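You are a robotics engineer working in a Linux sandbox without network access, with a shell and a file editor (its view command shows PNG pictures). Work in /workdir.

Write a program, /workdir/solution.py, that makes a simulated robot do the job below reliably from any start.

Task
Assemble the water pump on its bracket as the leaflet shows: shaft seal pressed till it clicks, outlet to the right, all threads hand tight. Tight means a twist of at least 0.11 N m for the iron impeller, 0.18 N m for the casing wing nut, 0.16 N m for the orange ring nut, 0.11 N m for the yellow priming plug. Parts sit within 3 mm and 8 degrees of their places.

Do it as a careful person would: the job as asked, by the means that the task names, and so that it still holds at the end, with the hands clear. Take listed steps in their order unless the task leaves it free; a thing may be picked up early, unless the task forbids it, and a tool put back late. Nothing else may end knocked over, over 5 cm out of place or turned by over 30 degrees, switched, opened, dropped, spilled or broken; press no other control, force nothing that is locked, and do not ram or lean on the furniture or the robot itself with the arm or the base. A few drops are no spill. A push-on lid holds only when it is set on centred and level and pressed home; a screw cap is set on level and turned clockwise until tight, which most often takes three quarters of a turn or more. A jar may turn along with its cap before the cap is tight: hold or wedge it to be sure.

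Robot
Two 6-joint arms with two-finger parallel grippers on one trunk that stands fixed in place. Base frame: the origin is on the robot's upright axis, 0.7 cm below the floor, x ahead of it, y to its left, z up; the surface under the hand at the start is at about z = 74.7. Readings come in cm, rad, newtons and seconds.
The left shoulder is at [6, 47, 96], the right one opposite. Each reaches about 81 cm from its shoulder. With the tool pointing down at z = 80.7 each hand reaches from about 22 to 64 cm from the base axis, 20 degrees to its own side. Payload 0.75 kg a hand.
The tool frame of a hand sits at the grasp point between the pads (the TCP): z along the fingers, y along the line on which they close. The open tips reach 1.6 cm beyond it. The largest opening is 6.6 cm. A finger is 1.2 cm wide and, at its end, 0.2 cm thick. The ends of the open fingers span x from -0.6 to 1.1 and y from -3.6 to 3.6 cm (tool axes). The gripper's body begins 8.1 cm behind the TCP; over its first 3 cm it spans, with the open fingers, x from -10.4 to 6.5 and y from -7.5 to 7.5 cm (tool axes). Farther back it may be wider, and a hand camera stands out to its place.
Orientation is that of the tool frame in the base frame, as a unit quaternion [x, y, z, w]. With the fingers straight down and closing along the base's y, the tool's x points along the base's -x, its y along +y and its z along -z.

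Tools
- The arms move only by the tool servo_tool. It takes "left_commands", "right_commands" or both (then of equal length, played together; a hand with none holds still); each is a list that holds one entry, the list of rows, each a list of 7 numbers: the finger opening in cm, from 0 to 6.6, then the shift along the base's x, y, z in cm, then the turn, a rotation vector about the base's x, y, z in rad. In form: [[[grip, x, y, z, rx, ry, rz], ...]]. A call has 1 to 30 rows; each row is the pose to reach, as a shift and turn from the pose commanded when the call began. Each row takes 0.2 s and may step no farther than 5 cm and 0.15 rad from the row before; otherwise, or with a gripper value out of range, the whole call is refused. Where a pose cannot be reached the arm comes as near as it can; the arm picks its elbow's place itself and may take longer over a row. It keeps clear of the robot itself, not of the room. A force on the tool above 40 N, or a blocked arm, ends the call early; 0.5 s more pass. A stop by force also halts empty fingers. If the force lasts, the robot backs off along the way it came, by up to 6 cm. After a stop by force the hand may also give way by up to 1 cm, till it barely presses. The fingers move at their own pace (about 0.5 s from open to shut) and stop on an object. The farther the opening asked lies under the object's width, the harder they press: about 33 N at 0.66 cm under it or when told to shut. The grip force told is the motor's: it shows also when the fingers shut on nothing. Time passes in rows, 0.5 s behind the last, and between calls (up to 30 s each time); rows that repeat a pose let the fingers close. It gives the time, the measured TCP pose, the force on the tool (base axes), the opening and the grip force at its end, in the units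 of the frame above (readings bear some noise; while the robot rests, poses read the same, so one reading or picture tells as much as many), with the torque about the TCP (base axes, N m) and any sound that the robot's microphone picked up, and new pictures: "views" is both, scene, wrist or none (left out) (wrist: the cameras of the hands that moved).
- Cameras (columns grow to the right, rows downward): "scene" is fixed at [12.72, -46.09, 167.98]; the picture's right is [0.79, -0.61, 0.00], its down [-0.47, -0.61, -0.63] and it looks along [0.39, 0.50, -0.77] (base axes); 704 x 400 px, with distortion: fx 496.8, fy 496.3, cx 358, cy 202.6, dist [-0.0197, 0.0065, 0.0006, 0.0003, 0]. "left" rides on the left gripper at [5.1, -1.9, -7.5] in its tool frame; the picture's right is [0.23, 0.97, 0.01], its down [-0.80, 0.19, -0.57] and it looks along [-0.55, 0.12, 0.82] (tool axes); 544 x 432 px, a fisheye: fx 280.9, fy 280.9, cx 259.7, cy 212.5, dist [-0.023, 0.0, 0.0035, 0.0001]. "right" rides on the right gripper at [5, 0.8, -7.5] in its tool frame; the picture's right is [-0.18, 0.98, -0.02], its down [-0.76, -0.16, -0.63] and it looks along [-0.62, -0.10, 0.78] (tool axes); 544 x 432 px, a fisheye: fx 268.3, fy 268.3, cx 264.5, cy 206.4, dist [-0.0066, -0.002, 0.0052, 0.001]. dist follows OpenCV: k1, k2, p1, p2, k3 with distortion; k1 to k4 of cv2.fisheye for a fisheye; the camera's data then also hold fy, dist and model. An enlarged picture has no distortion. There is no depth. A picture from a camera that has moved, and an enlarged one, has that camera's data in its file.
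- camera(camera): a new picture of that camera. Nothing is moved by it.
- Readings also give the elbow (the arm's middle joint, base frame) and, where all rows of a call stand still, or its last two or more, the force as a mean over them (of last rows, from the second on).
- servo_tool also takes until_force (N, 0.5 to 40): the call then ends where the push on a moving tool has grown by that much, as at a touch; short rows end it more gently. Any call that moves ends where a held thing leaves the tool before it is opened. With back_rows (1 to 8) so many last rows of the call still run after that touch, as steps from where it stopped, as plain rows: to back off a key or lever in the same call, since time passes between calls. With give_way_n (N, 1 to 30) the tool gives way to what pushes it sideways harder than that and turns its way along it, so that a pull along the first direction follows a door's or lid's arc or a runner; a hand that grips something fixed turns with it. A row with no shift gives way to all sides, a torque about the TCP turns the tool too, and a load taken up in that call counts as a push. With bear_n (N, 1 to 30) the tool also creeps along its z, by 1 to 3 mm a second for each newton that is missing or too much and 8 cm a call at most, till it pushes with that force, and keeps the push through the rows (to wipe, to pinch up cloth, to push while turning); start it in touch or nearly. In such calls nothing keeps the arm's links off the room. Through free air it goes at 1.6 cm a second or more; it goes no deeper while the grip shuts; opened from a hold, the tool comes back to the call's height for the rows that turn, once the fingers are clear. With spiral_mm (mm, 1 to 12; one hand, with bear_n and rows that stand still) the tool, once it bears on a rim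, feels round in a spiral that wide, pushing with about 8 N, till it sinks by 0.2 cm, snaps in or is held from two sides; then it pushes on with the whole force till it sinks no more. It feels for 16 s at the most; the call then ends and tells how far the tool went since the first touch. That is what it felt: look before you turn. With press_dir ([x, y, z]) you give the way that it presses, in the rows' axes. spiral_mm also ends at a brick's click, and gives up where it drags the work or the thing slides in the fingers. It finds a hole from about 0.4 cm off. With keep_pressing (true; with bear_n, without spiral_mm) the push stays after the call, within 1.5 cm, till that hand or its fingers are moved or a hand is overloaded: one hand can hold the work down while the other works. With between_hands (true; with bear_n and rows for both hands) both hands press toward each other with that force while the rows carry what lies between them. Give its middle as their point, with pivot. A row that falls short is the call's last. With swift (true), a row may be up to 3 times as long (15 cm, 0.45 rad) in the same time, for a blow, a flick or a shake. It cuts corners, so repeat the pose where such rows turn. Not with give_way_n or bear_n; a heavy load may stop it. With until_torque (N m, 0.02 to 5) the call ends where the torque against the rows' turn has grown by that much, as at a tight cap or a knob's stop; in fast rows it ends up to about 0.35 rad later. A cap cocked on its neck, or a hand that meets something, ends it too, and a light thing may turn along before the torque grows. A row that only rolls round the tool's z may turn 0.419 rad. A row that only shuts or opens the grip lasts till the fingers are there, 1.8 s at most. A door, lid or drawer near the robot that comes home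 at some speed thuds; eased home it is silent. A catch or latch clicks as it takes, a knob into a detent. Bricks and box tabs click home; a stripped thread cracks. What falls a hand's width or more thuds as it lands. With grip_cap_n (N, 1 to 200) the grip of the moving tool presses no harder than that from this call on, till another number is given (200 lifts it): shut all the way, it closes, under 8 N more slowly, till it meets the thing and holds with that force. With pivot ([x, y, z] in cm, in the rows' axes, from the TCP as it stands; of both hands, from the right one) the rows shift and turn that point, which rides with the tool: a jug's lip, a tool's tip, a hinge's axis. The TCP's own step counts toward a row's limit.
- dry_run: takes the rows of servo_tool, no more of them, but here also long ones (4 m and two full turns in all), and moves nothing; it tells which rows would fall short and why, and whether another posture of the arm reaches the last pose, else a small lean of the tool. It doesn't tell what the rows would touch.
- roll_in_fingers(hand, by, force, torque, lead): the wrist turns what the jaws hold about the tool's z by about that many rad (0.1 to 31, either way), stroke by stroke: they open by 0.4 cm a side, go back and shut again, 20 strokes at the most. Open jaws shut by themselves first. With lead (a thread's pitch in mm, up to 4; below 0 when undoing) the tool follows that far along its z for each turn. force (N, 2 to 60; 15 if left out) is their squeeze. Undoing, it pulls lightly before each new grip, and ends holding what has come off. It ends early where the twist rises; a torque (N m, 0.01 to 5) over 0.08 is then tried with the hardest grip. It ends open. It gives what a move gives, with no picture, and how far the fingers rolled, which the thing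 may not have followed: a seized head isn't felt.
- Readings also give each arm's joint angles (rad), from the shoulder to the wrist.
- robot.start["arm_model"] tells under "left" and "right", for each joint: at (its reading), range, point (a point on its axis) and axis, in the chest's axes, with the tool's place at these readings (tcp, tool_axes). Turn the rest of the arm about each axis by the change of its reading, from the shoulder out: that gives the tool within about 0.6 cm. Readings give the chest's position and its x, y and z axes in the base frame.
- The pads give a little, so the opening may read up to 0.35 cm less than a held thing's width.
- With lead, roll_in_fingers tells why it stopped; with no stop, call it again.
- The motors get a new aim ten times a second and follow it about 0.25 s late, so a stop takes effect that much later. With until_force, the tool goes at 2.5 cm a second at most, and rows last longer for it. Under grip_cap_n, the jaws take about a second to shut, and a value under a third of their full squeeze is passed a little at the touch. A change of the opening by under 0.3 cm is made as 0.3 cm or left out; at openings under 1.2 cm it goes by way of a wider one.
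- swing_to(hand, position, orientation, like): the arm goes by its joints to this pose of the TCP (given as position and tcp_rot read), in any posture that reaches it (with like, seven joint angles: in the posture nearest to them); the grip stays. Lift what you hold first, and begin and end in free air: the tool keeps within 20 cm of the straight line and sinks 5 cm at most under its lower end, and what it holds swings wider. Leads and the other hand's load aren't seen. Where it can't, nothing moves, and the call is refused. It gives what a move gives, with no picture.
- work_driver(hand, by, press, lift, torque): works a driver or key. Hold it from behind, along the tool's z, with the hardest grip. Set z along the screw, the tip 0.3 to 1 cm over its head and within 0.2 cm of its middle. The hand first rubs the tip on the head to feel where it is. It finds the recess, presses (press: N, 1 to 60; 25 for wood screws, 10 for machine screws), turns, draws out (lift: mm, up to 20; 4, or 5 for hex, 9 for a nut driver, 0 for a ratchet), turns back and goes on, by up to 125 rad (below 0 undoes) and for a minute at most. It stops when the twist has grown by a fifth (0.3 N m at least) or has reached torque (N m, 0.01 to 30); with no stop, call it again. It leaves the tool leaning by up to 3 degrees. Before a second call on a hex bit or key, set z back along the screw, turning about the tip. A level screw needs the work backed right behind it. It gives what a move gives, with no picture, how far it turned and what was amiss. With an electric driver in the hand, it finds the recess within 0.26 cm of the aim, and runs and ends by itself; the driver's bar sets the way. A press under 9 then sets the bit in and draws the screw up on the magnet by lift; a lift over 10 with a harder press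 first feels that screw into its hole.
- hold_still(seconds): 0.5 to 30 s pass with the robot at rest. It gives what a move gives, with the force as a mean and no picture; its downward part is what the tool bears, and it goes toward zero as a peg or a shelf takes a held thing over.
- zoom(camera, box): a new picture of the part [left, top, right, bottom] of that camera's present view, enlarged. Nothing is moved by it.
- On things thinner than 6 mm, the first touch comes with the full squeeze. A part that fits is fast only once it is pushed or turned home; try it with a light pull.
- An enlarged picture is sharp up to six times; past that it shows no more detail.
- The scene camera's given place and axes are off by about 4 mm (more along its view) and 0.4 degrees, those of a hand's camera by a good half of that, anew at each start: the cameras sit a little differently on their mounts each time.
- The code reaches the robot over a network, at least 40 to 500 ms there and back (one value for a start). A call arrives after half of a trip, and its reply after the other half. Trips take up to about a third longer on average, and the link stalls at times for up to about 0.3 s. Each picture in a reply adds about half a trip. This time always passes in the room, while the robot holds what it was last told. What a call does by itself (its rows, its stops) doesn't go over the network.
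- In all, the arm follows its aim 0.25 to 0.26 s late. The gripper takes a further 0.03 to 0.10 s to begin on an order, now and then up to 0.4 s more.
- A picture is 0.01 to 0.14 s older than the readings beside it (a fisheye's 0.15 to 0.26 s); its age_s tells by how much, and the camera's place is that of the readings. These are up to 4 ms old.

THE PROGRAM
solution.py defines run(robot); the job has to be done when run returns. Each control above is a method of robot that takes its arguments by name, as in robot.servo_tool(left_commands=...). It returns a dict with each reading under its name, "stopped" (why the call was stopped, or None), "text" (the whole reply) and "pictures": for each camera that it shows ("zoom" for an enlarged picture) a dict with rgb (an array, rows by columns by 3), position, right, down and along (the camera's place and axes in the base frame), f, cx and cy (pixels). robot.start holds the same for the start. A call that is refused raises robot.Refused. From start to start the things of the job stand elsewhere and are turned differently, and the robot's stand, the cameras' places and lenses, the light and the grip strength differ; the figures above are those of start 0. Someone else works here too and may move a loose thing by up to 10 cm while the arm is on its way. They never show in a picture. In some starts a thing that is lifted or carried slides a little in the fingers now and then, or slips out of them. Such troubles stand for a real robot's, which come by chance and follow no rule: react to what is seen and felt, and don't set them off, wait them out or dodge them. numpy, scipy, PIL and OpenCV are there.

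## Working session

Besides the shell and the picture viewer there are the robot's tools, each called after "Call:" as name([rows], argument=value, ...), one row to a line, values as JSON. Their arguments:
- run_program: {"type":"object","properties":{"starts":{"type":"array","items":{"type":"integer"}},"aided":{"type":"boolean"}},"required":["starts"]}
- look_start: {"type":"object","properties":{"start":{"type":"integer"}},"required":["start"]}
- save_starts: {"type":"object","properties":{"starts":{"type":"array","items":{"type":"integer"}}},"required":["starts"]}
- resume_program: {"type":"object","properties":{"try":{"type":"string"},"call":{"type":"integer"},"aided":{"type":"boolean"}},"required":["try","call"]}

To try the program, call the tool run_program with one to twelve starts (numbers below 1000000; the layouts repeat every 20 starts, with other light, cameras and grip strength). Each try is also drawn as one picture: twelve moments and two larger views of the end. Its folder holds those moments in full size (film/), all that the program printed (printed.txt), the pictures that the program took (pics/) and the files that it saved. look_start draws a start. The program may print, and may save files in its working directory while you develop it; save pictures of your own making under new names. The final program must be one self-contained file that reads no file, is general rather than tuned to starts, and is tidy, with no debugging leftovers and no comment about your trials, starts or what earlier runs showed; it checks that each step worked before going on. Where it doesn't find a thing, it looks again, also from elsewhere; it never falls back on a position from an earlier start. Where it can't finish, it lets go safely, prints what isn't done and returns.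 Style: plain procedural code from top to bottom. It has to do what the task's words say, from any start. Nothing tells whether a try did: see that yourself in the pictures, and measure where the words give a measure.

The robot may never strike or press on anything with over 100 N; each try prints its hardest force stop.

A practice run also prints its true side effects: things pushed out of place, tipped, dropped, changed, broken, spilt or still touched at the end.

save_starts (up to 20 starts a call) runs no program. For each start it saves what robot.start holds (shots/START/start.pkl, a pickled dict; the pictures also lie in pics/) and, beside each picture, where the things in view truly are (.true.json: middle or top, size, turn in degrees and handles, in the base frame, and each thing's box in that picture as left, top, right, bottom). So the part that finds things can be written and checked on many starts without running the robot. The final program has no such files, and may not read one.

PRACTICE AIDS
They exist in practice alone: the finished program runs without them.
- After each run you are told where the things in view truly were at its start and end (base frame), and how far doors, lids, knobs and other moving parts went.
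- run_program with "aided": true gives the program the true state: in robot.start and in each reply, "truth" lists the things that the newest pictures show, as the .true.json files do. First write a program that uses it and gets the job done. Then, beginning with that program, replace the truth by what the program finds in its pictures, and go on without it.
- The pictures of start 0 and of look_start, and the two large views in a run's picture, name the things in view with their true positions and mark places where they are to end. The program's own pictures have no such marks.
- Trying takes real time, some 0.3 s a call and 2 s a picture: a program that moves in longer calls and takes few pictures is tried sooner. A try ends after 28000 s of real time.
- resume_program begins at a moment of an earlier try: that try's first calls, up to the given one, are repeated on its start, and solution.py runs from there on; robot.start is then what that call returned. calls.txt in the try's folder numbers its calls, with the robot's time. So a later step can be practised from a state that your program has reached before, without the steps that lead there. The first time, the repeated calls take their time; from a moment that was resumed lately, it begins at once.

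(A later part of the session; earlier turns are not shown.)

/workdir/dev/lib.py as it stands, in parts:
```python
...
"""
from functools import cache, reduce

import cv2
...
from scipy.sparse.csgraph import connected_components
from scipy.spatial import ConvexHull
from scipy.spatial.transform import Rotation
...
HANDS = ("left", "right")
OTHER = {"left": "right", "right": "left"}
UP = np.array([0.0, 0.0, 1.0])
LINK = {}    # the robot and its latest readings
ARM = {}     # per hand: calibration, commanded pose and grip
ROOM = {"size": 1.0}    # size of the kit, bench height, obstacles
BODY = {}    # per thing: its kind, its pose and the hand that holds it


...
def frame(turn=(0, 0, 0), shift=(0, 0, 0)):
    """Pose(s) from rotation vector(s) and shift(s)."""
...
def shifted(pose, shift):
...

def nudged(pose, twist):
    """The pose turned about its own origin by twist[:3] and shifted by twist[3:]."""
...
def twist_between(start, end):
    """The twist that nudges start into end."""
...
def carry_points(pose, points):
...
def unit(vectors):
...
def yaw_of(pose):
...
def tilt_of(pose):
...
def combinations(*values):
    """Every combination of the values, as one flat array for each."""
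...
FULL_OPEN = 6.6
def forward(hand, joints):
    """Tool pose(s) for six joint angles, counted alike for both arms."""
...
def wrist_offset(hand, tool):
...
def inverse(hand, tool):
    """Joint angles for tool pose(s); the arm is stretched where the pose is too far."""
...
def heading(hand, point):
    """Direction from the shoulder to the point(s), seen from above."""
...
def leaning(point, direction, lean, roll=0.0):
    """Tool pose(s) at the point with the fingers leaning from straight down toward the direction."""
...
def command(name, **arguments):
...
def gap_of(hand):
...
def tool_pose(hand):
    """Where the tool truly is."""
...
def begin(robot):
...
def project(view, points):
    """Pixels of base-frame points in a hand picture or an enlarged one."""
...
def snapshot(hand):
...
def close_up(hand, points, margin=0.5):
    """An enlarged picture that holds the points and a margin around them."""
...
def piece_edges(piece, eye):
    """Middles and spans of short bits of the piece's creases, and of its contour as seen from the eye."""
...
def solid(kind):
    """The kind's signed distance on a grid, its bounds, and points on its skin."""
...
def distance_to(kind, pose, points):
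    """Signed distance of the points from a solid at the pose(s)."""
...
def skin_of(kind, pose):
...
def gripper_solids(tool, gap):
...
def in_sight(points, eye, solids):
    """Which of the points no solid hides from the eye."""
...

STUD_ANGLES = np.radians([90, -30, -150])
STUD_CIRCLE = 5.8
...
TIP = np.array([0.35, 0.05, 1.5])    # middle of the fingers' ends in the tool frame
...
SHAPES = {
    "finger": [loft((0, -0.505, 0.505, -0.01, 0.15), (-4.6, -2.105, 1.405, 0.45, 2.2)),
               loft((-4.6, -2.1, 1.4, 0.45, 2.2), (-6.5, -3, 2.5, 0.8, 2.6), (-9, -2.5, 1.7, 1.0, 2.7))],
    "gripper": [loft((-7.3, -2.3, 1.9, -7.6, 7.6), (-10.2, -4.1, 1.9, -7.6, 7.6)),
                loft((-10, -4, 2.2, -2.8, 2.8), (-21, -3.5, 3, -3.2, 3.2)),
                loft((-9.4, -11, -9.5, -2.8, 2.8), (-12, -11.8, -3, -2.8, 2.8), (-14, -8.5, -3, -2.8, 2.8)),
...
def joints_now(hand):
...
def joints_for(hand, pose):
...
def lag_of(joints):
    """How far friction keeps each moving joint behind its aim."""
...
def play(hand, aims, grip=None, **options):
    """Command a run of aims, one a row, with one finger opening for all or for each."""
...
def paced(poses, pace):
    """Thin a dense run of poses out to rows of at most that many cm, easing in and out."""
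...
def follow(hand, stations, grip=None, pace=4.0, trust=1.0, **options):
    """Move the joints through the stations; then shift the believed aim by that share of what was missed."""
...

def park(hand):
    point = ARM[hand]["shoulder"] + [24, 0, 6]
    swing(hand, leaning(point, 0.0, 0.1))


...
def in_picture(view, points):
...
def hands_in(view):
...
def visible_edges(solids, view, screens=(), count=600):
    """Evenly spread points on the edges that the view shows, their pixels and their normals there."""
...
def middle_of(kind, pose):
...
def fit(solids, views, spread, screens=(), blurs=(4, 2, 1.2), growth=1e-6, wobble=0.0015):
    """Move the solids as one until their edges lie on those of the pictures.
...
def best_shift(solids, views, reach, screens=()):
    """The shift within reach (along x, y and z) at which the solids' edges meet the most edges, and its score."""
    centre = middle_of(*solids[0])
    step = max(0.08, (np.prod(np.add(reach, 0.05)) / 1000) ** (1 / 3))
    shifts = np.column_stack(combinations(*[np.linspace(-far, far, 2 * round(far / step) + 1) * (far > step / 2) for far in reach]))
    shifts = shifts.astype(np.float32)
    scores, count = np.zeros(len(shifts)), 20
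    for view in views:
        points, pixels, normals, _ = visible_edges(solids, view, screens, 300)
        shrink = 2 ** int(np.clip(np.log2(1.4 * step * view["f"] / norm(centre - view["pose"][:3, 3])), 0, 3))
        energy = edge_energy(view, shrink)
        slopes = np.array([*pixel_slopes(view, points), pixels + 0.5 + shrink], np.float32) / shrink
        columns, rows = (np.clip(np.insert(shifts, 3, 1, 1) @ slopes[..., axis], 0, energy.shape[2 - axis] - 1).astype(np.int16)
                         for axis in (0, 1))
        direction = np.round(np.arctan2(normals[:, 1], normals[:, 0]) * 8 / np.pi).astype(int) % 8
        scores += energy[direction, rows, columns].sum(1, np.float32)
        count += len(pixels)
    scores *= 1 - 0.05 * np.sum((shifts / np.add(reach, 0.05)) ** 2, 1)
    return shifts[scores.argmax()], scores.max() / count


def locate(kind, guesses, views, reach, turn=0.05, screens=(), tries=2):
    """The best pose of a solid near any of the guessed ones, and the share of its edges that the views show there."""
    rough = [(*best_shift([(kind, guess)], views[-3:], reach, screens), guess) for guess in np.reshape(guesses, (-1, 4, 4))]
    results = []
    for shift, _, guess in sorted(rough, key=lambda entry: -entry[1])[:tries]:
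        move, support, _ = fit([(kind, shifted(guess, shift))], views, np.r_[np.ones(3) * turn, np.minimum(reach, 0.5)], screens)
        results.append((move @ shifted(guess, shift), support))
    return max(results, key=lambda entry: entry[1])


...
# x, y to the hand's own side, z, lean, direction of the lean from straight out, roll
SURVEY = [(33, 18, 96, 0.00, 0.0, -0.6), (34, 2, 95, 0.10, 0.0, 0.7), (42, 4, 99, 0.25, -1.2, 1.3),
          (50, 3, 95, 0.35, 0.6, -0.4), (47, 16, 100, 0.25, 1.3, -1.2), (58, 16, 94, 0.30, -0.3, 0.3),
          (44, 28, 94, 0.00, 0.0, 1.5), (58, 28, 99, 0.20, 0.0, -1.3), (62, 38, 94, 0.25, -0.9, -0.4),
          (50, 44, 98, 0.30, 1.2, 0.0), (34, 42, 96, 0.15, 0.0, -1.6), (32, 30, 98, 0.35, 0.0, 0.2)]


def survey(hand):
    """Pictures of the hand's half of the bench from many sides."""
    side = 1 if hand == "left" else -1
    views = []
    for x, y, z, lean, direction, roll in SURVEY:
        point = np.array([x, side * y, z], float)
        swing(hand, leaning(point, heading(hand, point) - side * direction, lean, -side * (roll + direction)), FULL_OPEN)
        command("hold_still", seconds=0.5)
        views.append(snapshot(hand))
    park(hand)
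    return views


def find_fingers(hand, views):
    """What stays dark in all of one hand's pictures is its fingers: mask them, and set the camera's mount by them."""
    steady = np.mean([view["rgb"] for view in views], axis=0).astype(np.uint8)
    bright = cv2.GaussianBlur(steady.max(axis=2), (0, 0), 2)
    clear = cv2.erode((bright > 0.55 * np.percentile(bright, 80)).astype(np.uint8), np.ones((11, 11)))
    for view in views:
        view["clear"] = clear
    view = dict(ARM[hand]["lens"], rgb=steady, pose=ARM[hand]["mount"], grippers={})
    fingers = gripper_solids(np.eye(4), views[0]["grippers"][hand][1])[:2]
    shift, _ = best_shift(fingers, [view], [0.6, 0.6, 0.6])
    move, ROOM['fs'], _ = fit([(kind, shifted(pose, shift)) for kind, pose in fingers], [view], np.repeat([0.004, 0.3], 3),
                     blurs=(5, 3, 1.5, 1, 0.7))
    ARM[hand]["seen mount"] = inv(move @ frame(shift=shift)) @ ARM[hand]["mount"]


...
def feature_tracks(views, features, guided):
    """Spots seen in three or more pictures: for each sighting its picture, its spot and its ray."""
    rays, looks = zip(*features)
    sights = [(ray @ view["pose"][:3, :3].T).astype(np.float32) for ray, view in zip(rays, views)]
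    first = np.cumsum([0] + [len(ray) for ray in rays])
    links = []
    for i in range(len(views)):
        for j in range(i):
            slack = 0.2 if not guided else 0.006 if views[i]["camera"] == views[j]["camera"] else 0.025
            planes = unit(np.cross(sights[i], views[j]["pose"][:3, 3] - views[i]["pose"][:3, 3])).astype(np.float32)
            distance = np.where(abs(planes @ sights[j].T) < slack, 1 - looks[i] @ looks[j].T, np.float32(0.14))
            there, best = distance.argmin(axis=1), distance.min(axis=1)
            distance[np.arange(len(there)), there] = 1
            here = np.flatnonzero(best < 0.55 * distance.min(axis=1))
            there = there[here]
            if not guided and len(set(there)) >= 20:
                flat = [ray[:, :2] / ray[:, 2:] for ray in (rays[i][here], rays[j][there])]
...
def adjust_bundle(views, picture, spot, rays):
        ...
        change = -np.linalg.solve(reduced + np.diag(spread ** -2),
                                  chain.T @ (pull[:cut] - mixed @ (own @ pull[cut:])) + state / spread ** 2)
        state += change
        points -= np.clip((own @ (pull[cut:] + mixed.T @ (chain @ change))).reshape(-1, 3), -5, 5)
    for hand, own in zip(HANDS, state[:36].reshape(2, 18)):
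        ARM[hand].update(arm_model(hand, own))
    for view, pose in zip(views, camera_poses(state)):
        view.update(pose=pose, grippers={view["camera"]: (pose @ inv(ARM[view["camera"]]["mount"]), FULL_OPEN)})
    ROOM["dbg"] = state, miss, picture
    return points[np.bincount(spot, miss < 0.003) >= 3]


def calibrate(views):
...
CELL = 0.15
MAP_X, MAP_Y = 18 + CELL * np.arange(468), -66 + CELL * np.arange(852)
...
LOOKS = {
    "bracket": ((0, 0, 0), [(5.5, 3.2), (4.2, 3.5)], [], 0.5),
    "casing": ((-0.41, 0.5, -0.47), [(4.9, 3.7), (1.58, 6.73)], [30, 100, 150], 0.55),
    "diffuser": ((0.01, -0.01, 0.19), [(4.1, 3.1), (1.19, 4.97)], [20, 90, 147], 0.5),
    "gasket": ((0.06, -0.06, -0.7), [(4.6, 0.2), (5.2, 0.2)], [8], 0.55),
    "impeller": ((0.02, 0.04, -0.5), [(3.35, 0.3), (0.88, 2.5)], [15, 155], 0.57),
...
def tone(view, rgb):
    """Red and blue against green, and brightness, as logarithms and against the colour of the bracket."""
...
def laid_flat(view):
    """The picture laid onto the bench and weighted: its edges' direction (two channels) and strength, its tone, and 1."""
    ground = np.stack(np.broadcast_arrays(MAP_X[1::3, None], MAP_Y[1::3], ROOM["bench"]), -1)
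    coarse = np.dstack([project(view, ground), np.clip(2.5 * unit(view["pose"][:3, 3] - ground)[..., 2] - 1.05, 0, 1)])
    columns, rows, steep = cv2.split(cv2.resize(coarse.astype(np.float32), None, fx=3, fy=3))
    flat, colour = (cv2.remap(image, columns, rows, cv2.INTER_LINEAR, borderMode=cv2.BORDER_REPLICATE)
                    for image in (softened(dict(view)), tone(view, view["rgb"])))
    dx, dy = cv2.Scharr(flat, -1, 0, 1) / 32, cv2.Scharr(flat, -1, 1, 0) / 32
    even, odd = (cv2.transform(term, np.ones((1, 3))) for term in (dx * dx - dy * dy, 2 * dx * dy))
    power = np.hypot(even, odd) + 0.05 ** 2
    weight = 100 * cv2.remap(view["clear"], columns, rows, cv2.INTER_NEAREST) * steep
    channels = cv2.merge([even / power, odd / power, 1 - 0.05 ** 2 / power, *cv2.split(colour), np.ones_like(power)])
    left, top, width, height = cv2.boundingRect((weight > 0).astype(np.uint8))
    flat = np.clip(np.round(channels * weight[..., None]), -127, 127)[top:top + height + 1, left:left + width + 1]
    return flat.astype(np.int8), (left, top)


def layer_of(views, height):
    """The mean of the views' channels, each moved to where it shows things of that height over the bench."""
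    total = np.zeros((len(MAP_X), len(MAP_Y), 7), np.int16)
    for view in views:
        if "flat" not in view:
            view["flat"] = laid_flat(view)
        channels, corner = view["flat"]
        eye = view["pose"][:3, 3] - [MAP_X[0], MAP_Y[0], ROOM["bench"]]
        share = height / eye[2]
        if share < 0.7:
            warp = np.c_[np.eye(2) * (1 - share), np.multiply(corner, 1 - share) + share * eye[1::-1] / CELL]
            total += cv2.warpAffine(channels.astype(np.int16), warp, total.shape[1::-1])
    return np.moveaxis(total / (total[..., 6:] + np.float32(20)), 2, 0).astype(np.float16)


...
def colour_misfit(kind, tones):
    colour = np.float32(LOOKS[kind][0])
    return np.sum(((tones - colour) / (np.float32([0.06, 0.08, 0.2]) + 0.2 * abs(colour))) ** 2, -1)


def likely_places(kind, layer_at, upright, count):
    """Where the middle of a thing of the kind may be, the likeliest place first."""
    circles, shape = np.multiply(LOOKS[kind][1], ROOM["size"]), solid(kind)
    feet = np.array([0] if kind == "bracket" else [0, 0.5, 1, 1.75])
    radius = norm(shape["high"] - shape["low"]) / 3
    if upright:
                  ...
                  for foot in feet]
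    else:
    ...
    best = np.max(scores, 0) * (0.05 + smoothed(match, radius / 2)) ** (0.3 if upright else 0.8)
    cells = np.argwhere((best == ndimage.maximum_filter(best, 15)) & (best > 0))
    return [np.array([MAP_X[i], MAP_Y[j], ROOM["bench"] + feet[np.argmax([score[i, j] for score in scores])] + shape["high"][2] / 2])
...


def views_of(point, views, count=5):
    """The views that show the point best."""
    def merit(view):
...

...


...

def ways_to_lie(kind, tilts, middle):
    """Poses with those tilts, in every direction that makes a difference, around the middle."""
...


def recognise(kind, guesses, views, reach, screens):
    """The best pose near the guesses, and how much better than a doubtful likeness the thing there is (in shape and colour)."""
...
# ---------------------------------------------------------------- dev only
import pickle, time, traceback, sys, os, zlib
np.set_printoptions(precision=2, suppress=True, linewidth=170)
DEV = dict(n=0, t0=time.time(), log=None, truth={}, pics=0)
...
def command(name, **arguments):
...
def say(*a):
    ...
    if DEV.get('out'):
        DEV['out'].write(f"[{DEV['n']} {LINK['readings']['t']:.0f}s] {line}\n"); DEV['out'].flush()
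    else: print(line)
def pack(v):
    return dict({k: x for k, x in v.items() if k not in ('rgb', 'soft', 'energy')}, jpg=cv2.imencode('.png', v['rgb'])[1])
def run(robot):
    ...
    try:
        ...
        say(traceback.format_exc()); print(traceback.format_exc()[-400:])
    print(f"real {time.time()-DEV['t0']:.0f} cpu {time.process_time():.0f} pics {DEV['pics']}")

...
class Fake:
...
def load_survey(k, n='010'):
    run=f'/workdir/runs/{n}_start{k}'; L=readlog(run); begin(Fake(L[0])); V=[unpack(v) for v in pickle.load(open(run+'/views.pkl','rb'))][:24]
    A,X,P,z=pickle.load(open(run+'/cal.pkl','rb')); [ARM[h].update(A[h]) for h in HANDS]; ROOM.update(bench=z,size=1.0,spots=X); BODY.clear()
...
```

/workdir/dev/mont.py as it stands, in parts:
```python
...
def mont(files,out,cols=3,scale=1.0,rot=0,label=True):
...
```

View /workdir/dev/m.png

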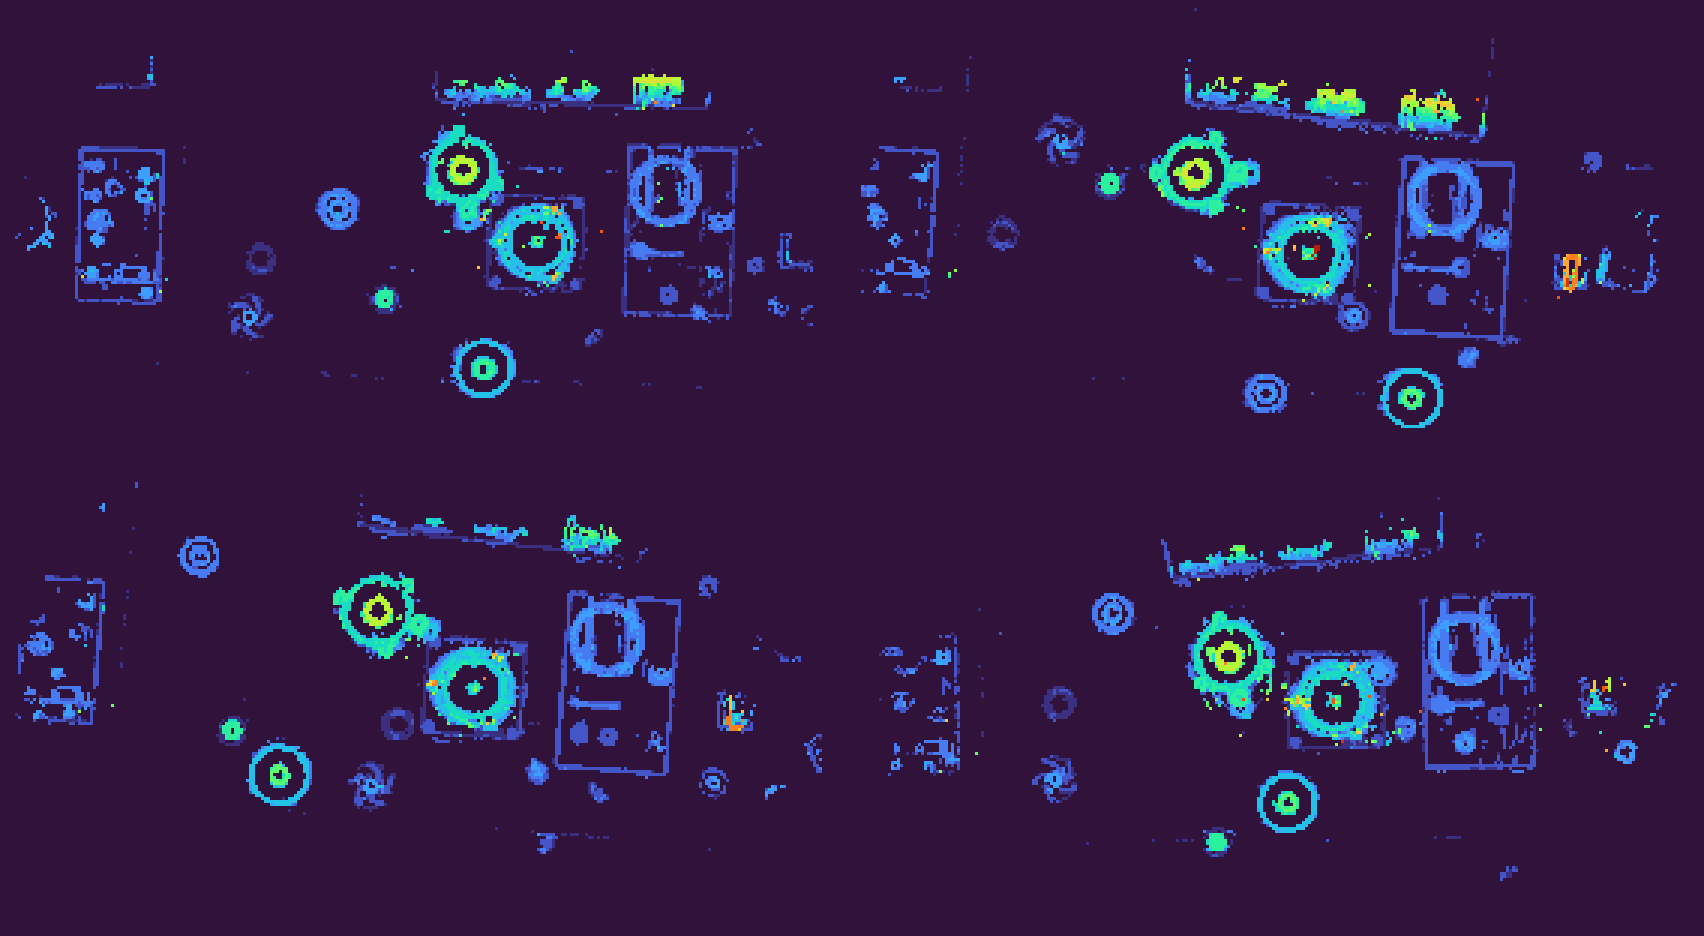

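```bash
cd /workdir/dev; python3 - <<'E'
p='src/30_calib.py'; s=open(p).read()
i=s.index('SURVEY = ['); j=s.index('def survey')
s=s[:i]+'''SURVEY = [(33, 18, 96, 0.00, 0.0, -0.6), (34, 2, 95, 0.10, 0.0, 0.7), (42, 4, 99, 0.25, -1.2, 1.3),
          (50, 3, 95, 0.35, 0.6, -0.4), (47, 16, 100, 0.25, 1.3, -1.2), (58, 16, 94, 0.30, -0.3, 0.3),
          (44, 28, 94, 0.00, 0.0, 1.5), (55, 27, 97, 0.05, 0.0, 2.5), (58, 28, 99, 0.20, 0.0, -1.3),
          (62, 38, 95, 0.25, -0.9, -0.4), (54, 40, 99, 0.05, 0.0, 1.2), (50, 44, 98, 0.30, 1.2, 0.0),
          (52, 50, 99, 0.00, 0.0, -2.5), (43, 58, 99, 0.10, 0.0, -1.2), (30, 55, 98, 0.05, 0.0, -0.1),
          (44, 43, 99, 0.00, 0.0, 1.9), (33, 41, 97, 0.10, -1.0, 1.0), (34, 42, 96, 0.15, 0.0, -1.6),
          (32, 30, 98, 0.35, 0.0, 0.2)]


'''+s[j:]
s=s.replace('''    for view in views:
        view["clear"] = clear
''','').replace('''    clear = cv2.erode(''','''    ARM[hand]["clear"] = cv2.erode(''').replace('view["clear"]','ARM[view["camera"]]["clear"]')
s=s.replace('''move, ROOM['fs'], _ = fit(''','move, _, _ = fit(').replace('''    ROOM["dbg"] = state, miss, picture
''','')
s=s.replace('''    links = []
    for i in range(len(views)):
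        for j in range(i):
''','''    gazes = np.array([carry_points(view["pose"], 30 * UP) for view in views])
    links = []
    for i in range(len(views)):
        for j in np.flatnonzero(norm(gazes[:i] - gazes[i], axis=1) < 36):
''')
open(p,'w').write(s)

p='src/35_find.py'; s=open(p).read()
s=s.replace('view["clear"]','ARM[view["camera"]]["clear"]')
i=s.index('def views_of'); j=s.index('def ways_to_lie')
s=s[:i]+'''def views_of(point, radius, views, count=5):
    """Cuttings around the point from the views that show it best, the best one last."""
    chosen = []
    for view in views:
        column, row = project(view, point).astype(int)
        offset = view["pose"][:3, 3] - point
        if in_picture(view, point) and ARM[view["camera"]]["clear"][row, column]:
            half = int(1.3 * radius * view["f"] / norm(offset)) + 16
            left, top = max(column - half, 0), max(row - half, 0)
            cutting = dict(view, rgb=view["rgb"][top:row + half, left:column + half], cx=view["cx"] - left, cy=view["cy"] - top)
            free = radius > 4 or in_sight(point[None], view["pose"][:3, 3], assembly())[0]
            chosen.append((free + offset[2] / norm(offset) ** 2.5, cutting))
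    return [cutting for _, cutting in sorted(chosen, key=itemgetter(0))[-count:]]


def colour_of(kind, pose, views, screens=()):
    """The median tone that the views show on the solid."""
    samples = [np.zeros((1, 3))]
    for view in views:
        points = skin_of(kind, pose)
        points = points[in_picture(view, points)]
        points = points[in_sight(points, view["pose"][:3, 3], [(kind, pose), *screens, *hands_in(view)])]
        columns, rows = project(view, points).round().astype(int).T
        samples.append(tone(view, view["rgb"][rows, columns]))
    return np.median(np.vstack(samples), axis=0).astype(np.float32)


'''+s[j:]
s=s.replace('''    return np.sum(((tones - colour) / (np.float32([0.06, 0.08, 0.2]) + 0.2 * abs(colour))) ** 2, -1)''','''    spread = np.float32([0.06, 0.2 if kind in ("shim", "wing nut") else 0.08, 0.2]) + 0.2 * abs(colour)
    return np.sum(((tones - colour) / spread) ** 2, -1)''')
s+='''

def raised_edges(views):
    """Points on edges above the bench: each view's edges take the height at which the other views agree most."""
    rays = []
    for number, view in enumerate(views):
        channels, corner = view["flat"]
        cells = np.argwhere((channels[..., 6] > 30) & (channels[..., 2] > 0.55 * channels[..., 6]))[::2]
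        eye, ground = view["pose"][:3, 3] - [MAP_X[0], MAP_Y[0], ROOM["bench"]], cells + corner[::-1]
        direction = unit(channels[tuple(cells.T)][:, :2].astype(float))
        rays.append(np.c_[ground, (eye[:2] / CELL - ground) / eye[2], direction, np.full(len(cells), number)].astype(np.float32))
    ground, slope, direction, number = np.split(np.vstack(rays), [2, 4, 6], axis=1)
    best, heights = np.full(len(ground), 0.25), np.zeros((len(ground), 1))
    for height in np.arange(0, 12, 0.35, dtype=np.float32):
        rows, columns = np.round(ground + height * slope).astype(int).T
        even, odd, share = layer_of(views, height)[[0, 1, 6]][:, rows, columns].astype(np.float32)
        seen = 0.2 * share / (1.001 - share)
        score = ((even * direction[:, 0] + odd * direction[:, 1]) * (seen + 0.2) - 0.8) / (seen + 0.5) * (1 - 0.015 * height)
        heights[score > best] = height
        best = np.maximum(best, score)
    voxel = np.array([0.45, 0.45, 0.7])
    cells = np.round(np.c_[(ground + heights * slope) * CELL, heights + 0.1] / voxel)
    cells, votes = np.unique(np.unique(np.c_[cells, number][cells[:, 2] > 0], axis=0)[:, :3], axis=0, return_counts=True)
    return cells[votes >= 3] * voxel + [MAP_X[0], MAP_Y[0], ROOM["bench"] - 0.2]


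def map_obstacles(views):
    """Keep what stands on the bench and is no part of the kit, as columns of points."""
    bench = ROOM["bench"]
    points = raised_edges(views)
    for kind, pose in standing():
        points = points[distance_to(kind, pose, points) > (1.5 if kind in ("bracket", "casing") else 0.9)]
    points = points[KDTree(points).query(points, 4)[0][:, -1] < 1.2]
    tall = ROOM["spots"][ROOM["spots"][:, 2] > bench + 10]
    tall = tall[KDTree(tall).query(tall, 3)[0][:, -1] < 6]
    points = np.vstack([points, *(tall + 2 * step for step in np.vstack([np.eye(3), -np.eye(3)]))])
    points = np.vstack([points[points[:, 2] > bench + drop] - drop * UP for drop in np.arange(0.5, 10, 0.7)])
    ROOM["obstacles"] = KDTree(points[norm((points - BODY["bracket"]["pose"][:3, 3])[:, :2], axis=1) > 7.5])
'''
open(p,'w').write(s)

p='src/10_geometry.py'; s=open(p).read()
s=s.replace('from functools import cache, reduce\n','from functools import cache, lru_cache, reduce\nfrom operator import itemgetter\n').replace('import ConvexHull','import ConvexHull, KDTree')
s=s.replace('''BODY = {}    # per thing: its kind, its pose and the hand that holds it
''','''BODY = {}    # per thing: its kind, its pose, the hand that holds it and whether it is mounted


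class Setback(Exception):
    """A step has not worked out."""
''')
open(p,'w').write(s)
p='src/25_fit.py'; s=open(p).read()
s=s.replace("key=lambda entry: -entry[1])[:tries]","key=itemgetter(1))[-tries:]").replace("key=lambda entry: entry[1]","key=itemgetter(1)")
open(p,'w').write(s)

p='src/14_solids.py'; s=open(p).read()
s+='''

def standing(without=None):
    """The known solids that no hand holds."""
    return [(body["kind"], body["pose"]) for name, body in BODY.items() if name != without and not body["hand"]]


def assembly(without=None):
    return [(body["kind"], body["pose"]) for name, body in BODY.items() if name != without and body["mounted"]]


def load_of(hand):
    return next((body for body in BODY.values() if body["hand"] == hand), None)
'''
open(p,'w').write(s)

p='src/20_motion.py'; s=open(p).read()
s=s[:s.index('def park')]+'''def trim(hand, goal, grip=None):
    """One short step that brings the finger tips to their place in the goal, sparing joints that would have to turn back."""
    arm, joints, tip = ARM[hand], joints_now(hand), frame(shift=TIP)
    weight = np.repeat([50.0, 300.0], 3)
    slopes = twist_between(forward(hand, joints) @ tip, forward(hand, joints + 1e-4 * np.eye(6)) @ tip) * weight / 1e-4
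    miss = twist_between(tool_pose(hand) @ tip, goal @ tip) * weight
    effort = np.array([60.0, 40, 40, 20, 20, 10])
    for _ in range(2):
        step = np.linalg.solve(slopes @ slopes.T + np.diag(effort ** 2), slopes @ miss)
        effort[step * arm["slack"] < 0] *= np.array([3, 20, 2, 1, 1, 1])[step * arm["slack"] < 0]
    step *= min(1, 0.03 / (abs(step).max() + 1e-9))
    slack = np.clip(arm["slack"] + np.array([1, 10, 1, 0, 0, 0]) * step * (abs(step) > 0.0005), -lag_of(joints), lag_of(joints))
    aim = inverse(hand, arm["aim"]) + step + slack - arm["slack"]
    arm["slack"] = slack
    return play(hand, forward(hand, aim), grip)


def tip_miss(hand, goal):
    return carry_points(goal, TIP) - carry_points(tool_pose(hand), TIP)


def settle(hand, goal, tolerance=0.05, tries=6):
    for _ in range(tries):
        if norm(tip_miss(hand, goal) * [1, 1, 0.4]) < tolerance:
            break
        trim(hand, goal)


def sink(hand, goal, step=0.15, patience=0.3, steer=1.0):
    """Go down to the goal in short steps until that much of the way has been refused. Returns the height left."""
    refused = 0.0
    for _ in range(60):
        miss = tip_miss(hand, goal)
        if miss[2] > -0.04 or refused > patience:
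            break
        down = min(step, -miss[2])
        trim(hand, shifted(goal, miss * [steer - 1, steer - 1, -1] - down * UP))
        refused = max(0.0, refused + 0.8 * down - (tip_miss(hand, goal)[2] - miss[2]))
    return -tip_miss(hand, goal)[2]


# ---------------------------------------------------------------- keeping clear

def strain(hand, tools):
    """How awkward the tool pose(s) are for the arm; infinite where it cannot get there."""
    _, shoulder, elbow, twist, pitch, roll = np.moveaxis(inverse(hand, tools) - ARM[hand]["offsets"], -1, 0)
    shares = np.array([(norm(wrist_offset(hand, tools), axis=-1) - 55.5) / 3.8, (0.65 - pitch) / 0.4, (pitch - 1.7) / 0.4,
                       (abs(twist) - 1.4) / 1.2, (abs(roll) - 2.2) / 0.65, (shoulder - 1.0) / 0.17, (elbow - 2.5) / 0.4])
    return np.where(shares.max(0) < 1, 2 * np.sum(np.maximum(shares, 0) ** 2, 0) + 0.03 * abs(roll), np.inf)


@cache
def feelers(kind):
    """Points on a finger or on the gripper's body, densest at the finger's end."""
    points = np.vstack([piece_edges(SHAPES[kind][0], UP)[0], solid(kind)["skin"]])
    spacing = 0.3 * 2.0 ** np.digitize(-points[:, 2:], [1.2, 4.7]) if kind == "finger" else np.full((len(points), 1), 1.8)
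    return points[np.unique(np.c_[np.round(points / spacing), spacing], axis=0, return_index=True)[1]]


def gripper_points(gap):
    return np.vstack([carry_points(pose, feelers(kind)) for kind, pose in gripper_solids(np.eye(4), gap)])


def room_at(points, without=None, most=3.0):
    """Distance of each point from the nearest thing, the bench aside."""
    room = np.minimum(ROOM["obstacles"].query(points, distance_upper_bound=most)[0], most)
    for kind, pose in standing(without):
        near = norm(points - middle_of(kind, pose), axis=-1) < 0.6 * norm(solid(kind)["high"] - solid(kind)["low"]) + most
        if near.any():
            room[near] = np.minimum(room[near], distance_to(kind, pose, points[near]))
    return room


def crowding(tools, gap, without=None, margin=0.3, load=None):
    """0 where the gripper at the pose(s) has all the room it wants, 1 where it touches something."""
    own = gripper_points(gap)
    if load:
        own = np.vstack([own, skin_of(load["kind"], load["held"])[::3]])
    points = carry_points(tools, own)
    room = np.minimum(room_at(points, without), points[..., 2] - ROOM["bench"] + 0.3)
    return max(0.0, np.max(1 - room / np.minimum(margin + 0.12 * norm(own - TIP, axis=1), 2.5)))


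def price_of(crowded):
    return 2 * crowded ** 2 + 60 * max(crowded - 0.8, 0)


def cheapest(costs, surcharge, patience=150):
    """Index and total of the cheapest choice, reckoning the surcharge only for those that may still win."""
    best = None, np.inf
    for flat in np.argsort(costs, axis=None)[:patience]:
        index = np.unravel_index(flat, costs.shape)
        if costs[index] >= best[1] - 0.1:
            break
        best = min(best, (index, costs[index] + surcharge(*index)), key=itemgetter(1))
    return best


def raised(hand, tool, height):
    """The tool pose lifted by that much, and drawn in as far as the arm needs."""
    wrist = wrist_offset(hand, tool) + height * UP
    return shifted(tool, height * UP - unit(wrist * [1, 1, 0]) * max(0, norm(wrist) - 59.6))


def rise(hand, height, grip=None, pace=1.0):
    follow(hand, [joints_for(hand, raised(hand, tool_pose(hand), share * height)) for share in (0.3, 0.6, 1)], grip, pace)


def travel(hand, goal, grip=None):
    """Go up, over and down to the goal, as low as the things on the way allow."""
    park(OTHER[hand])
    start, load, best = tool_pose(hand), load_of(hand), (np.inf, None)
    for height in (0, 5, 9, 13, 17, 22, 28):
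        lifts = [max(ROOM["bench"] + height - pose[2, 3], least) for pose, least in ((start, 0), (goal, 1))]
        stations = joints_for(hand, np.array([start, raised(hand, start, lifts[0] / 2), raised(hand, start, lifts[0]),
                                              raised(hand, goal, lifts[1]), raised(hand, goal, lifts[1] / 2), goal]))
        way = paced(forward(hand, np.linspace(stations[2], stations[3], 200) + ARM[hand]["offsets"]), 2.0)
        best = min(best, (crowding(way, max(gap_of(hand), grip or 0), margin=2.5, load=load), stations), key=itemgetter(0))
        if best[0] < 0.2 or norm(twist_between(start, goal) * [10, 10, 6, 1, 1, 0]) < 1.5:
            break
    follow(hand, best[1][1:], grip, 2.5 if load else 3.5)


def park(hand):
    goal = leaning(ARM[hand]["shoulder"] + [24, 0, 6], 0.0, 0.1)
    if norm(tool_pose(hand)[:3, 3] - goal[:3, 3]) > 8:
        lifted = raised(hand, tool_pose(hand), max(0, goal[2, 3] - 6 - tool_pose(hand)[2, 3]))
        follow(hand, joints_for(hand, np.array([lifted, goal])))


def viewpoint(point, distance, hands=HANDS, wish=None):
    """A hand and its pose for a free look at the point, from about the direction that is wished for."""
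    direction, lean = combinations(np.arange(0, 2 * np.pi, np.pi / 12), np.arange(-0.45, 0.8, 0.15))
    ray = unit(np.array([-0.3, 0, 1]))
    tools = np.array([leaning(point, direction, lean) @ frame(shift=-ARM[hand]["mount"][:3, 3] - distance * ray) for hand in hands])
    sides = -tools[0, :, :3, :3] @ ray
    costs = np.array([strain(hand, own) + 0.01 * norm(tool_pose(hand)[:3, 3] - point) for hand, own in zip(hands, tools)])
    costs += 4 * abs(sides[:, 2] - 0.85) if wish is None else 6 * norm(sides - unit(wish), axis=1)
    screens = [(kind, pose) for kind, pose in standing() if norm(middle_of(kind, pose)[:2] - point[:2]) > 2]

    def surcharge(side, number):
        hidden = not in_sight(point[None], point + distance * sides[number], screens)[0]
        return 3 * hidden + price_of(crowding(tools[side, number], FULL_OPEN, margin=2.5))

    index, cost = cheapest(costs, surcharge)
    if cost > 20:
        raise Setback("no hand can look there")
    return hands[index[0]], tools[index]


def look_at(point, radius, hands=HANDS, wish=None):
    """Take a hand's camera to the point for an enlarged picture."""
    hand, tool = viewpoint(point, 15 + radius, hands, wish)
    travel(hand, tool, FULL_OPEN)
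    command("hold_still", seconds=0.5)
    return close_up(hand, point, radius)
'''
open(p,'w').write(s)
E
cat > src/38_search.py <<'E'


def measure_bracket(place):
    """Set the bracket's pose and the kit's size, and bring both arms and both cameras' colours to agree on it."""
    guesses = frame(np.outer(np.arange(-1, 1.01, 0.08), UP), place * [1, 1, 0] + (ROOM["bench"] + 3.25) * UP)
    pose, support = locate("bracket", guesses, views_of(place, 10, ROOM["views"]), [0.4, 0.4, 0.4])
    if support < 0.4:
        raise Setback("the bracket is not in sight")
    BODY["bracket"] = dict(kind="bracket", pose=pose, hand=None, mounted=True)
    views = {hand: [] for hand in HANDS}
    for hand in HANDS:
        for angle in heading(hand, place) + np.array([-1.1, 0, 1.1]):
            views[hand].append(look_at(pose[:3, 3] + 1.5 * UP, 8, [hand], np.array([-np.cos(angle), -np.sin(angle), 1.3])))
            ROOM["views"].append(snapshot(hand))
    for _ in range(3):
        moves, _, growths = zip(*(fit([("bracket", pose)], views[hand], [0.01, 0.01, 0.03, 0.3, 0.3, 0.3], blurs=(6, 3, 1.5, 1),
                                      growth=0.03) for hand in HANDS))
        seen = np.array(moves) @ pose
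        pose = nudged(pose, twist_between(pose, seen).mean(0))
        ROOM["size"] *= 1 + np.mean(growths)
    BODY["bracket"]["pose"] = frame(UP * yaw_of(pose), pose[:3, 3])
    for hand, own in zip(HANDS, seen):
        ARM[hand]["cast"] = colour_of("bracket", own, views[hand])
        ARM[hand]["base"] = shifted(ARM[hand]["base"], (pose - own)[:3, 3])
        say(hand, 'reg', twist_between(own, BODY["bracket"]["pose"]) * [57, 57, 57, 10, 10, 10], np.array(growths) * 100)
    for view in ROOM["views"]:
        view.pop("flat", None)


def radius_of(kind):
    return norm(solid(kind)["high"] - solid(kind)["low"]) / 2.4


def usual_tilts(kind):
    return LOOKS[kind][2][:2] if kind == "plug" else [0]


def inspect(name, pose):
    """Look closely at what may be the part; if it is, note its pose."""
    kind = kind_of(name)
    middle = middle_of(kind, pose)
    view = look_at(middle, radius_of(kind) + 1.2)
    guesses = np.concatenate([[pose], ways_to_lie(kind, usual_tilts(kind), middle)[:30 * (kind != "casing")]])
    pose, likeness = recognise(kind, guesses, [view], [0.7, 0.7, 0.25], standing(name))
    say('inspect', name, pose[:3, 3] - UP * ROOM['bench'], 'tilt', np.degrees(tilt_of(pose)), likeness); show('inspect', view, [(kind, pose)], standing(name))
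    if likeness > -0.06:
        BODY[name] = dict(kind=kind, pose=pose, hand=None, mounted=False)
    return likeness > -0.06


def kind_of(name):
    return name.rstrip(" 123")


def search(name, views, layer_at, thorough):
    """Go through the places where the views may show the part until a close look bears one out."""
    kind, tried, doubtful = kind_of(name), [], []
    tilts = sorted({*usual_tilts(kind), *LOOKS[kind][2] * thorough})
    orders = [False, True] if kind in ("wing nut", "plug") else [True, False][:1 + thorough]
    places = np.stack([likely_places(kind, layer_at, upright, 40) for upright in orders], 1).reshape(-1, 3)

    def taken(place):
        return any(distance_to(other, pose, place) < 0.05 if other in ("bracket", "gasket") or thorough and radius_of(other) > 3
                   else norm((place - middle_of(other, pose)) * [1, 1, 0.5]) < solid(other)["high"][0] for other, pose in standing())

    for place in places:
        cuttings = views_of(place, radius_of(kind) + 1.5, views)
        if len(tried) >= 10 or not cuttings or taken(place) or any(norm(place - other) < 0.8 for other in tried):
            continue
        tried.append(place)
        pose, likeness = recognise(kind, ways_to_lie(kind, tilts, place), cuttings, [1.2, 1.2, 0.7], assembly())
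        if likeness > -0.06 and not taken(middle_of(kind, pose)):
            if likeness < 0.06:
                doubtful.append((-likeness, pose))
            elif inspect(name, pose):
                return True
    return any(inspect(name, pose) for _, pose in sorted(doubtful, key=itemgetter(0))[:3])


def layers_of(views):
    return lru_cache(10)(lambda quarters: layer_of(views, quarters / 4))


def take_stock():
    """Calibrate both arms on pictures of the bench, then find the bracket, the parts and the obstacles."""
    park("right")
    ROOM["views"] = views = survey("left") + survey("right")
    calibrate(views)
    ROOM["obstacles"] = KDTree(ROOM["spots"])
    measure_bracket(likely_places("bracket", layers_of(views), True, 1)[0])
    ROOM["edges"] = raised_edges(views)
    map_obstacles()
    layer_at = layers_of(views)
    for thorough in (False, True):
        for name in sorted(set(ORDER) - set(BODY), key=lambda name: (list(LOOKS).index(kind_of(name)), name)):
            search(name, views, layer_at, thorough)
    map_obstacles()
E
python3 - <<'E'
p='/workdir/dev/src/35_find.py'; s=open(p).read()
s=s.replace('def map_obstacles(views):','def map_obstacles():').replace('''    bench = ROOM["bench"]
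    points = raised_edges(views)
''','''    bench, points = ROOM["bench"], ROOM["edges"]
''')
s=s.replace('''        if "flat" not in view:
            view["flat"] = laid_flat(view)
        channels, corner = view["flat"]''','''        channels, corner = laid_flat(view)''').replace('channels, corner = view["flat"]','channels, corner = laid_flat(view)')
s=s.replace('''its tone, and 1."""
''','''its tone, and 1."""
    if "flat" in view:
        return view["flat"]
''').replace('''    return flat.astype(np.int8), (left, top)''','''    return view.setdefault("flat", (flat.astype(np.int8), (left, top)))''')
s=s.replace('''    cells = np.argwhere((best == ndimage.maximum_filter(best, 15)) & (best > 0))''','''    cells = np.argwhere(best == ndimage.maximum_filter(best, 15))''')
open(p,'w').write(s)
p='/workdir/dev/src/15_shapes.py'; s=open(p).read()
s=s.replace('''STUD_ANGLES = ''','''ORDER = ["seal", "shim", "impeller", "gasket", "diffuser", "neck ring", "casing", "wing nut 1", "wing nut 2", "wing nut 3",
         "washer", "plug", "valve", "hose tail", "ring nut"]
STUD_ANGLES = ''',1)
open(p,'w').write(s)
p='/workdir/dev/devtail.py'; s=open(p).read()
s=s.replace("('rgb', 'soft', 'energy')}, jpg","('rgb', 'soft', 'energy', 'flat')}, jpg")
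s=s.replace("""f"[{DEV['n']} {LINK['readings']['t']:.0f}s] {line}""","""f"[{DEV['n']} c{time.process_time():.0f}] {line}""")
s=s.replace("""pics {DEV['pics']}")""","""pics {DEV['pics']} mem {resource.getrusage(0).ru_maxrss//1024}")""").replace('os, zlib','os, resource, copy')
s+='''
_as_view = as_view
def as_view(camera, picture): return dict(_as_view(camera, picture), n=DEV['n'])
def slim(v): return {k: x for k, x in v.items() if k not in ('rgb', 'soft', 'energy', 'flat')}
def show(tag, view, solids, screens=()):
    if DEV['log']:
        with open('shows.pkl', 'ab') as f: pickle.dump((tag, slim(view), solids, screens, ROOM['size']), f)
def dump(tag):
    R = dict(ROOM, views=[slim(v) for v in ROOM.get('views', [])])
    pickle.dump((ARM, R, BODY, DEV['n']), open(f"state_{DEV['n']}.pkl", 'wb')); say('STATE', tag)
def restore(robot, path):
    A, R, B, DEV['n'] = pickle.load(open(path, 'rb')); ARM.update(A); ROOM.update(R); BODY.clear(); BODY.update(B); LINK.update(robot=robot, readings=robot.start)
'''
open(p,'w').write(s)
E
cat >> offline.py <<'E'
def rundir(r): return sorted(glob.glob(f'/workdir/runs/{r}'))[-1]
def loadall(p):
    f = open(p, 'rb'); out = []
    while True:
        try: out.append(pickle.load(f))
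        except Exception: return out
def with_rgb(run, v):
    return dict(v, rgb=cv2.imread(glob.glob(f"{run}/pics/{v['n']:03d}_*.png")[0])[..., ::-1].copy())
def shows(run): return loadall(run + '/shows.pkl')
def load_state(run, n=None):
    S = sorted(glob.glob(run + '/state_*.pkl'), key=lambda p: int(p.split('_')[-1][:-4]))
    restore(Fake(pickle.load(open(run + '/log.pkl', 'rb'))), S[0] if n is None else f'{run}/state_{n}.pkl')
E
cat > sh.py <<'E'
"""sh.py RUNGLOB filter [size] [cols]: overlays. filter: tag substring, or a-b call range, or n,n,n"""
from lib import *
ims=[]; f=sys.argv[2]; size=int(sys.argv[3]) if sys.argv[3:] else 300
for run in sorted(glob.glob('/workdir/runs/'+sys.argv[1])):
    last=None
    for tag,v,solids,screens,ROOM['size'] in shows(run):
        n=v['n']; label=f"{run.split('start')[-1]} {n} {tag} {solids[0][0] if solids else ''}"
        if (int(f.split('-')[0])<=n<=int(f.split('-')[1]) if '-' in f else str(n) in f.split(',') if f[0].isdigit() else any(x in label for x in f.split(','))):
            v=with_rgb(run,v); k=size/v['rgb'].shape[1]
            im=ims.pop() if last==n else cv2.resize(v['rgb'],None,fx=k,fy=k,interpolation=cv2.INTER_AREA)
            if solids and not os.environ.get('RAW'):
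                for p in visible_edges(solids,v,screens,int(size*.8))[1]: cv2.circle(im,tuple((((p+.5)*k-.5)*16).round().astype(int)),6,(0,255,255) if last==n else (255,0,255),-1,cv2.LINE_AA,4)
            if last!=n: cv2.putText(im,label,(2,11),0,.4,(0,0,0),3); cv2.putText(im,label,(2,11),0,.4,(255,255,0),1)
            ims.append(im); last=n
print(len(ims)); mont(ims[:48],'m.png',int(sys.argv[4]) if sys.argv[4:] else min(len(ims),1800//size))
E
cat > e5.py <<'E'
def experiment(robot):
    begin(robot)
    try: take_stock()
    finally: dump('stock')
    print('missing', set(ORDER) - set(BODY))
E
./b e5
```

```text
(no output)
```

Call:
run_program(starts=[0,103])

```text
start 0: the program ran to its end; ended at 229 s after 144 calls; force stops 0; side effects: none; picture: runs/014_start0/film.png
truly, at the start (base frame, cm): brass shim middle [49.9, -13.3, 76.5], turned -85.0 degrees; cream diffuser middle [32.5, 10.5, 77.1], turned -14.0 degrees; red neck ring middle [24.3, 22.1, 75.0]; large casing gasket middle [59.7, -16.6, 76.6], turned -84.0 degrees; blue pump casing middle [57.8, 22.4, 78.0], turned -81.0 degrees; check valve middle [66.8, -36.0, 75.8], turned 68.0 degrees; grey hose tail middle [55.2, 40.3, 76.9], turned -66.0 degrees; green plug washer middle [46.4, -20.4, 75.8], turned -61.0 degrees; shaft seal middle [61.8, -25.5, 76.2], turned 6.0 degrees; iron impeller middle [42.5, 22.3, 76.0], turned -14.0 degrees; casing wing nut middle [36.0, -6.1, 75.4], turned 39.0 degrees; casing wing nut middle [38.0, -1.1, 75.4], turned 82.0 degrees; casing wing nut middle [37.4, -15.2, 75.4], turned 139.0 degrees; orange ring nut middle [39.5, 36.5, 75.7], turned 112.0 degrees; yellow priming plug middle [73.9, -21.5, 75.8], turned -130.0 degrees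; yellow tee spanner middle [54.2, -37.1, 79.9], turned 8.0 degrees
truly, at the end (base frame, cm): brass shim middle [49.9, -13.3, 76.5], turned -85.0 degrees; cream diffuser middle [32.5, 10.5, 77.1], turned -14.0 degrees; red neck ring middle [24.3, 22.1, 75.0]; large casing gasket middle [59.7, -16.6, 76.6], turned -84.0 degrees; blue pump casing middle [57.8, 22.4, 78.0], turned -81.0 degrees; check valve middle [66.8, -36.0, 75.8], turned 68.0 degrees; grey hose tail middle [55.2, 40.3, 76.9], turned -66.0 degrees; green plug washer middle [46.4, -20.4, 75.8], turned -61.0 degrees; shaft seal middle [61.8, -25.5, 76.2], turned 6.0 degrees; iron impeller middle [42.5, 22.3, 76.0], turned -14.0 degrees; casing wing nut middle [36.0, -6.1, 75.4], turned 39.0 degrees; casing wing nut middle [38.0, -1.1, 75.4], turned 82.0 degrees; orange ring nut middle [39.5, 36.5, 75.7], turned 112.0 degrees; yellow priming plug middle [73.9, -21.5, 75.8], turned -130.0 degrees; rubber grommet middle [39.0, 59.5, 76.5], turned -108.0 degrees; rubber grommet middle [29.1, 63.6, 76.5], turned -96.0 degrees
"solution.py", line 344, in distance_to
    near = ndimage.map_coordinates(shape["grid"], np.moveaxis(inner, -1, 0), order=1)
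    raise RuntimeError('input and output rank must be > 0')
RuntimeError: input and output rank must be > 0

real 173 cpu 31 pics 50 mem 334

start 103: the program ran to its end; ended at 240 s after 144 calls; force stops 0; side effects: none; picture: runs/014_start103/film.png
truly, at the start (base frame, cm): brass shim middle [50.2, -34.7, 76.4], turned -83.0 degrees; cream diffuser middle [32.6, -11.2, 77.0], turned 100.0 degrees; red neck ring middle [49.2, 22.3, 74.9]; large casing gasket middle [59.1, -38.6, 76.5], turned -98.0 degrees; blue pump casing middle [61.3, -8.3, 77.9], turned -173.0 degrees; check valve middle [66.8, -52.6, 75.7], turned -120.0 degrees; grey hose tail middle [43.2, 3.7, 76.8], turned 143.0 degrees; green plug washer middle [43.5, -38.8, 75.7], turned -85.0 degrees; shaft seal middle [47.9, -52.1, 75.2], turned -72.0 degrees; iron impeller middle [40.5, 24.0, 75.9], turned 146.0 degrees; casing wing nut middle [40.7, -43.8, 76.3], turned -129.0 degrees; casing wing nut middle [37.2, -27.6, 75.3], turned -55.0 degrees; casing wing nut middle [47.0, -45.9, 76.3], turned -112.0 degrees; orange ring nut middle [56.6, 10.5, 75.6], turned -103.0 degrees; yellow priming plug middle [41.9, -55.3, 75.7], turned -121.0 degrees; yellow tee spanner middle [50.0, -58.6, 80.2], turned -2.0 degrees
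truly, at the end (base frame, cm): brass shim middle [50.2, -34.7, 76.4], turned -83.0 degrees; cream diffuser middle [32.6, -11.2, 77.0], turned 100.0 degrees; red neck ring middle [49.2, 22.3, 74.9]; large casing gasket middle [59.1, -38.6, 76.5], turned -98.0 degrees; blue pump casing middle [61.3, -8.3, 77.9], turned -173.0 degrees; check valve middle [66.8, -52.6, 75.7], turned -120.0 degrees; grey hose tail middle [43.2, 3.7, 76.8], turned 143.0 degrees; green plug washer middle [43.5, -38.8, 75.7], turned -85.0 degrees; shaft seal middle [47.9, -52.1, 75.2], turned -72.0 degrees; iron impeller middle [40.5, 24.0, 75.9], turned 146.0 degrees; casing wing nut middle [40.7, -43.8, 76.3], turned -129.0 degrees; casing wing nut middle [37.2, -27.6, 75.3], turned -55.0 degrees; casing wing nut middle [47.0, -45.9, 76.3], turned -112.0 degrees; orange ring nut middle [56.6, 10.5, 75.6], turned -103.0 degrees; yellow priming plug middle [41.9, -55.3, 75.7], turned -121.0 degrees; water pump leaflet middle [81.7, -24.9, 87.4], turned -92.0 degrees
"solution.py", line 344, in distance_to
    near = ndimage.map_coordinates(shape["grid"], np.moveaxis(inner, -1, 0), order=1)
    raise RuntimeError('input and output rank must be > 0')
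RuntimeError: input and output rank must be > 0

real 174 cpu 30 pics 50 mem 308
```

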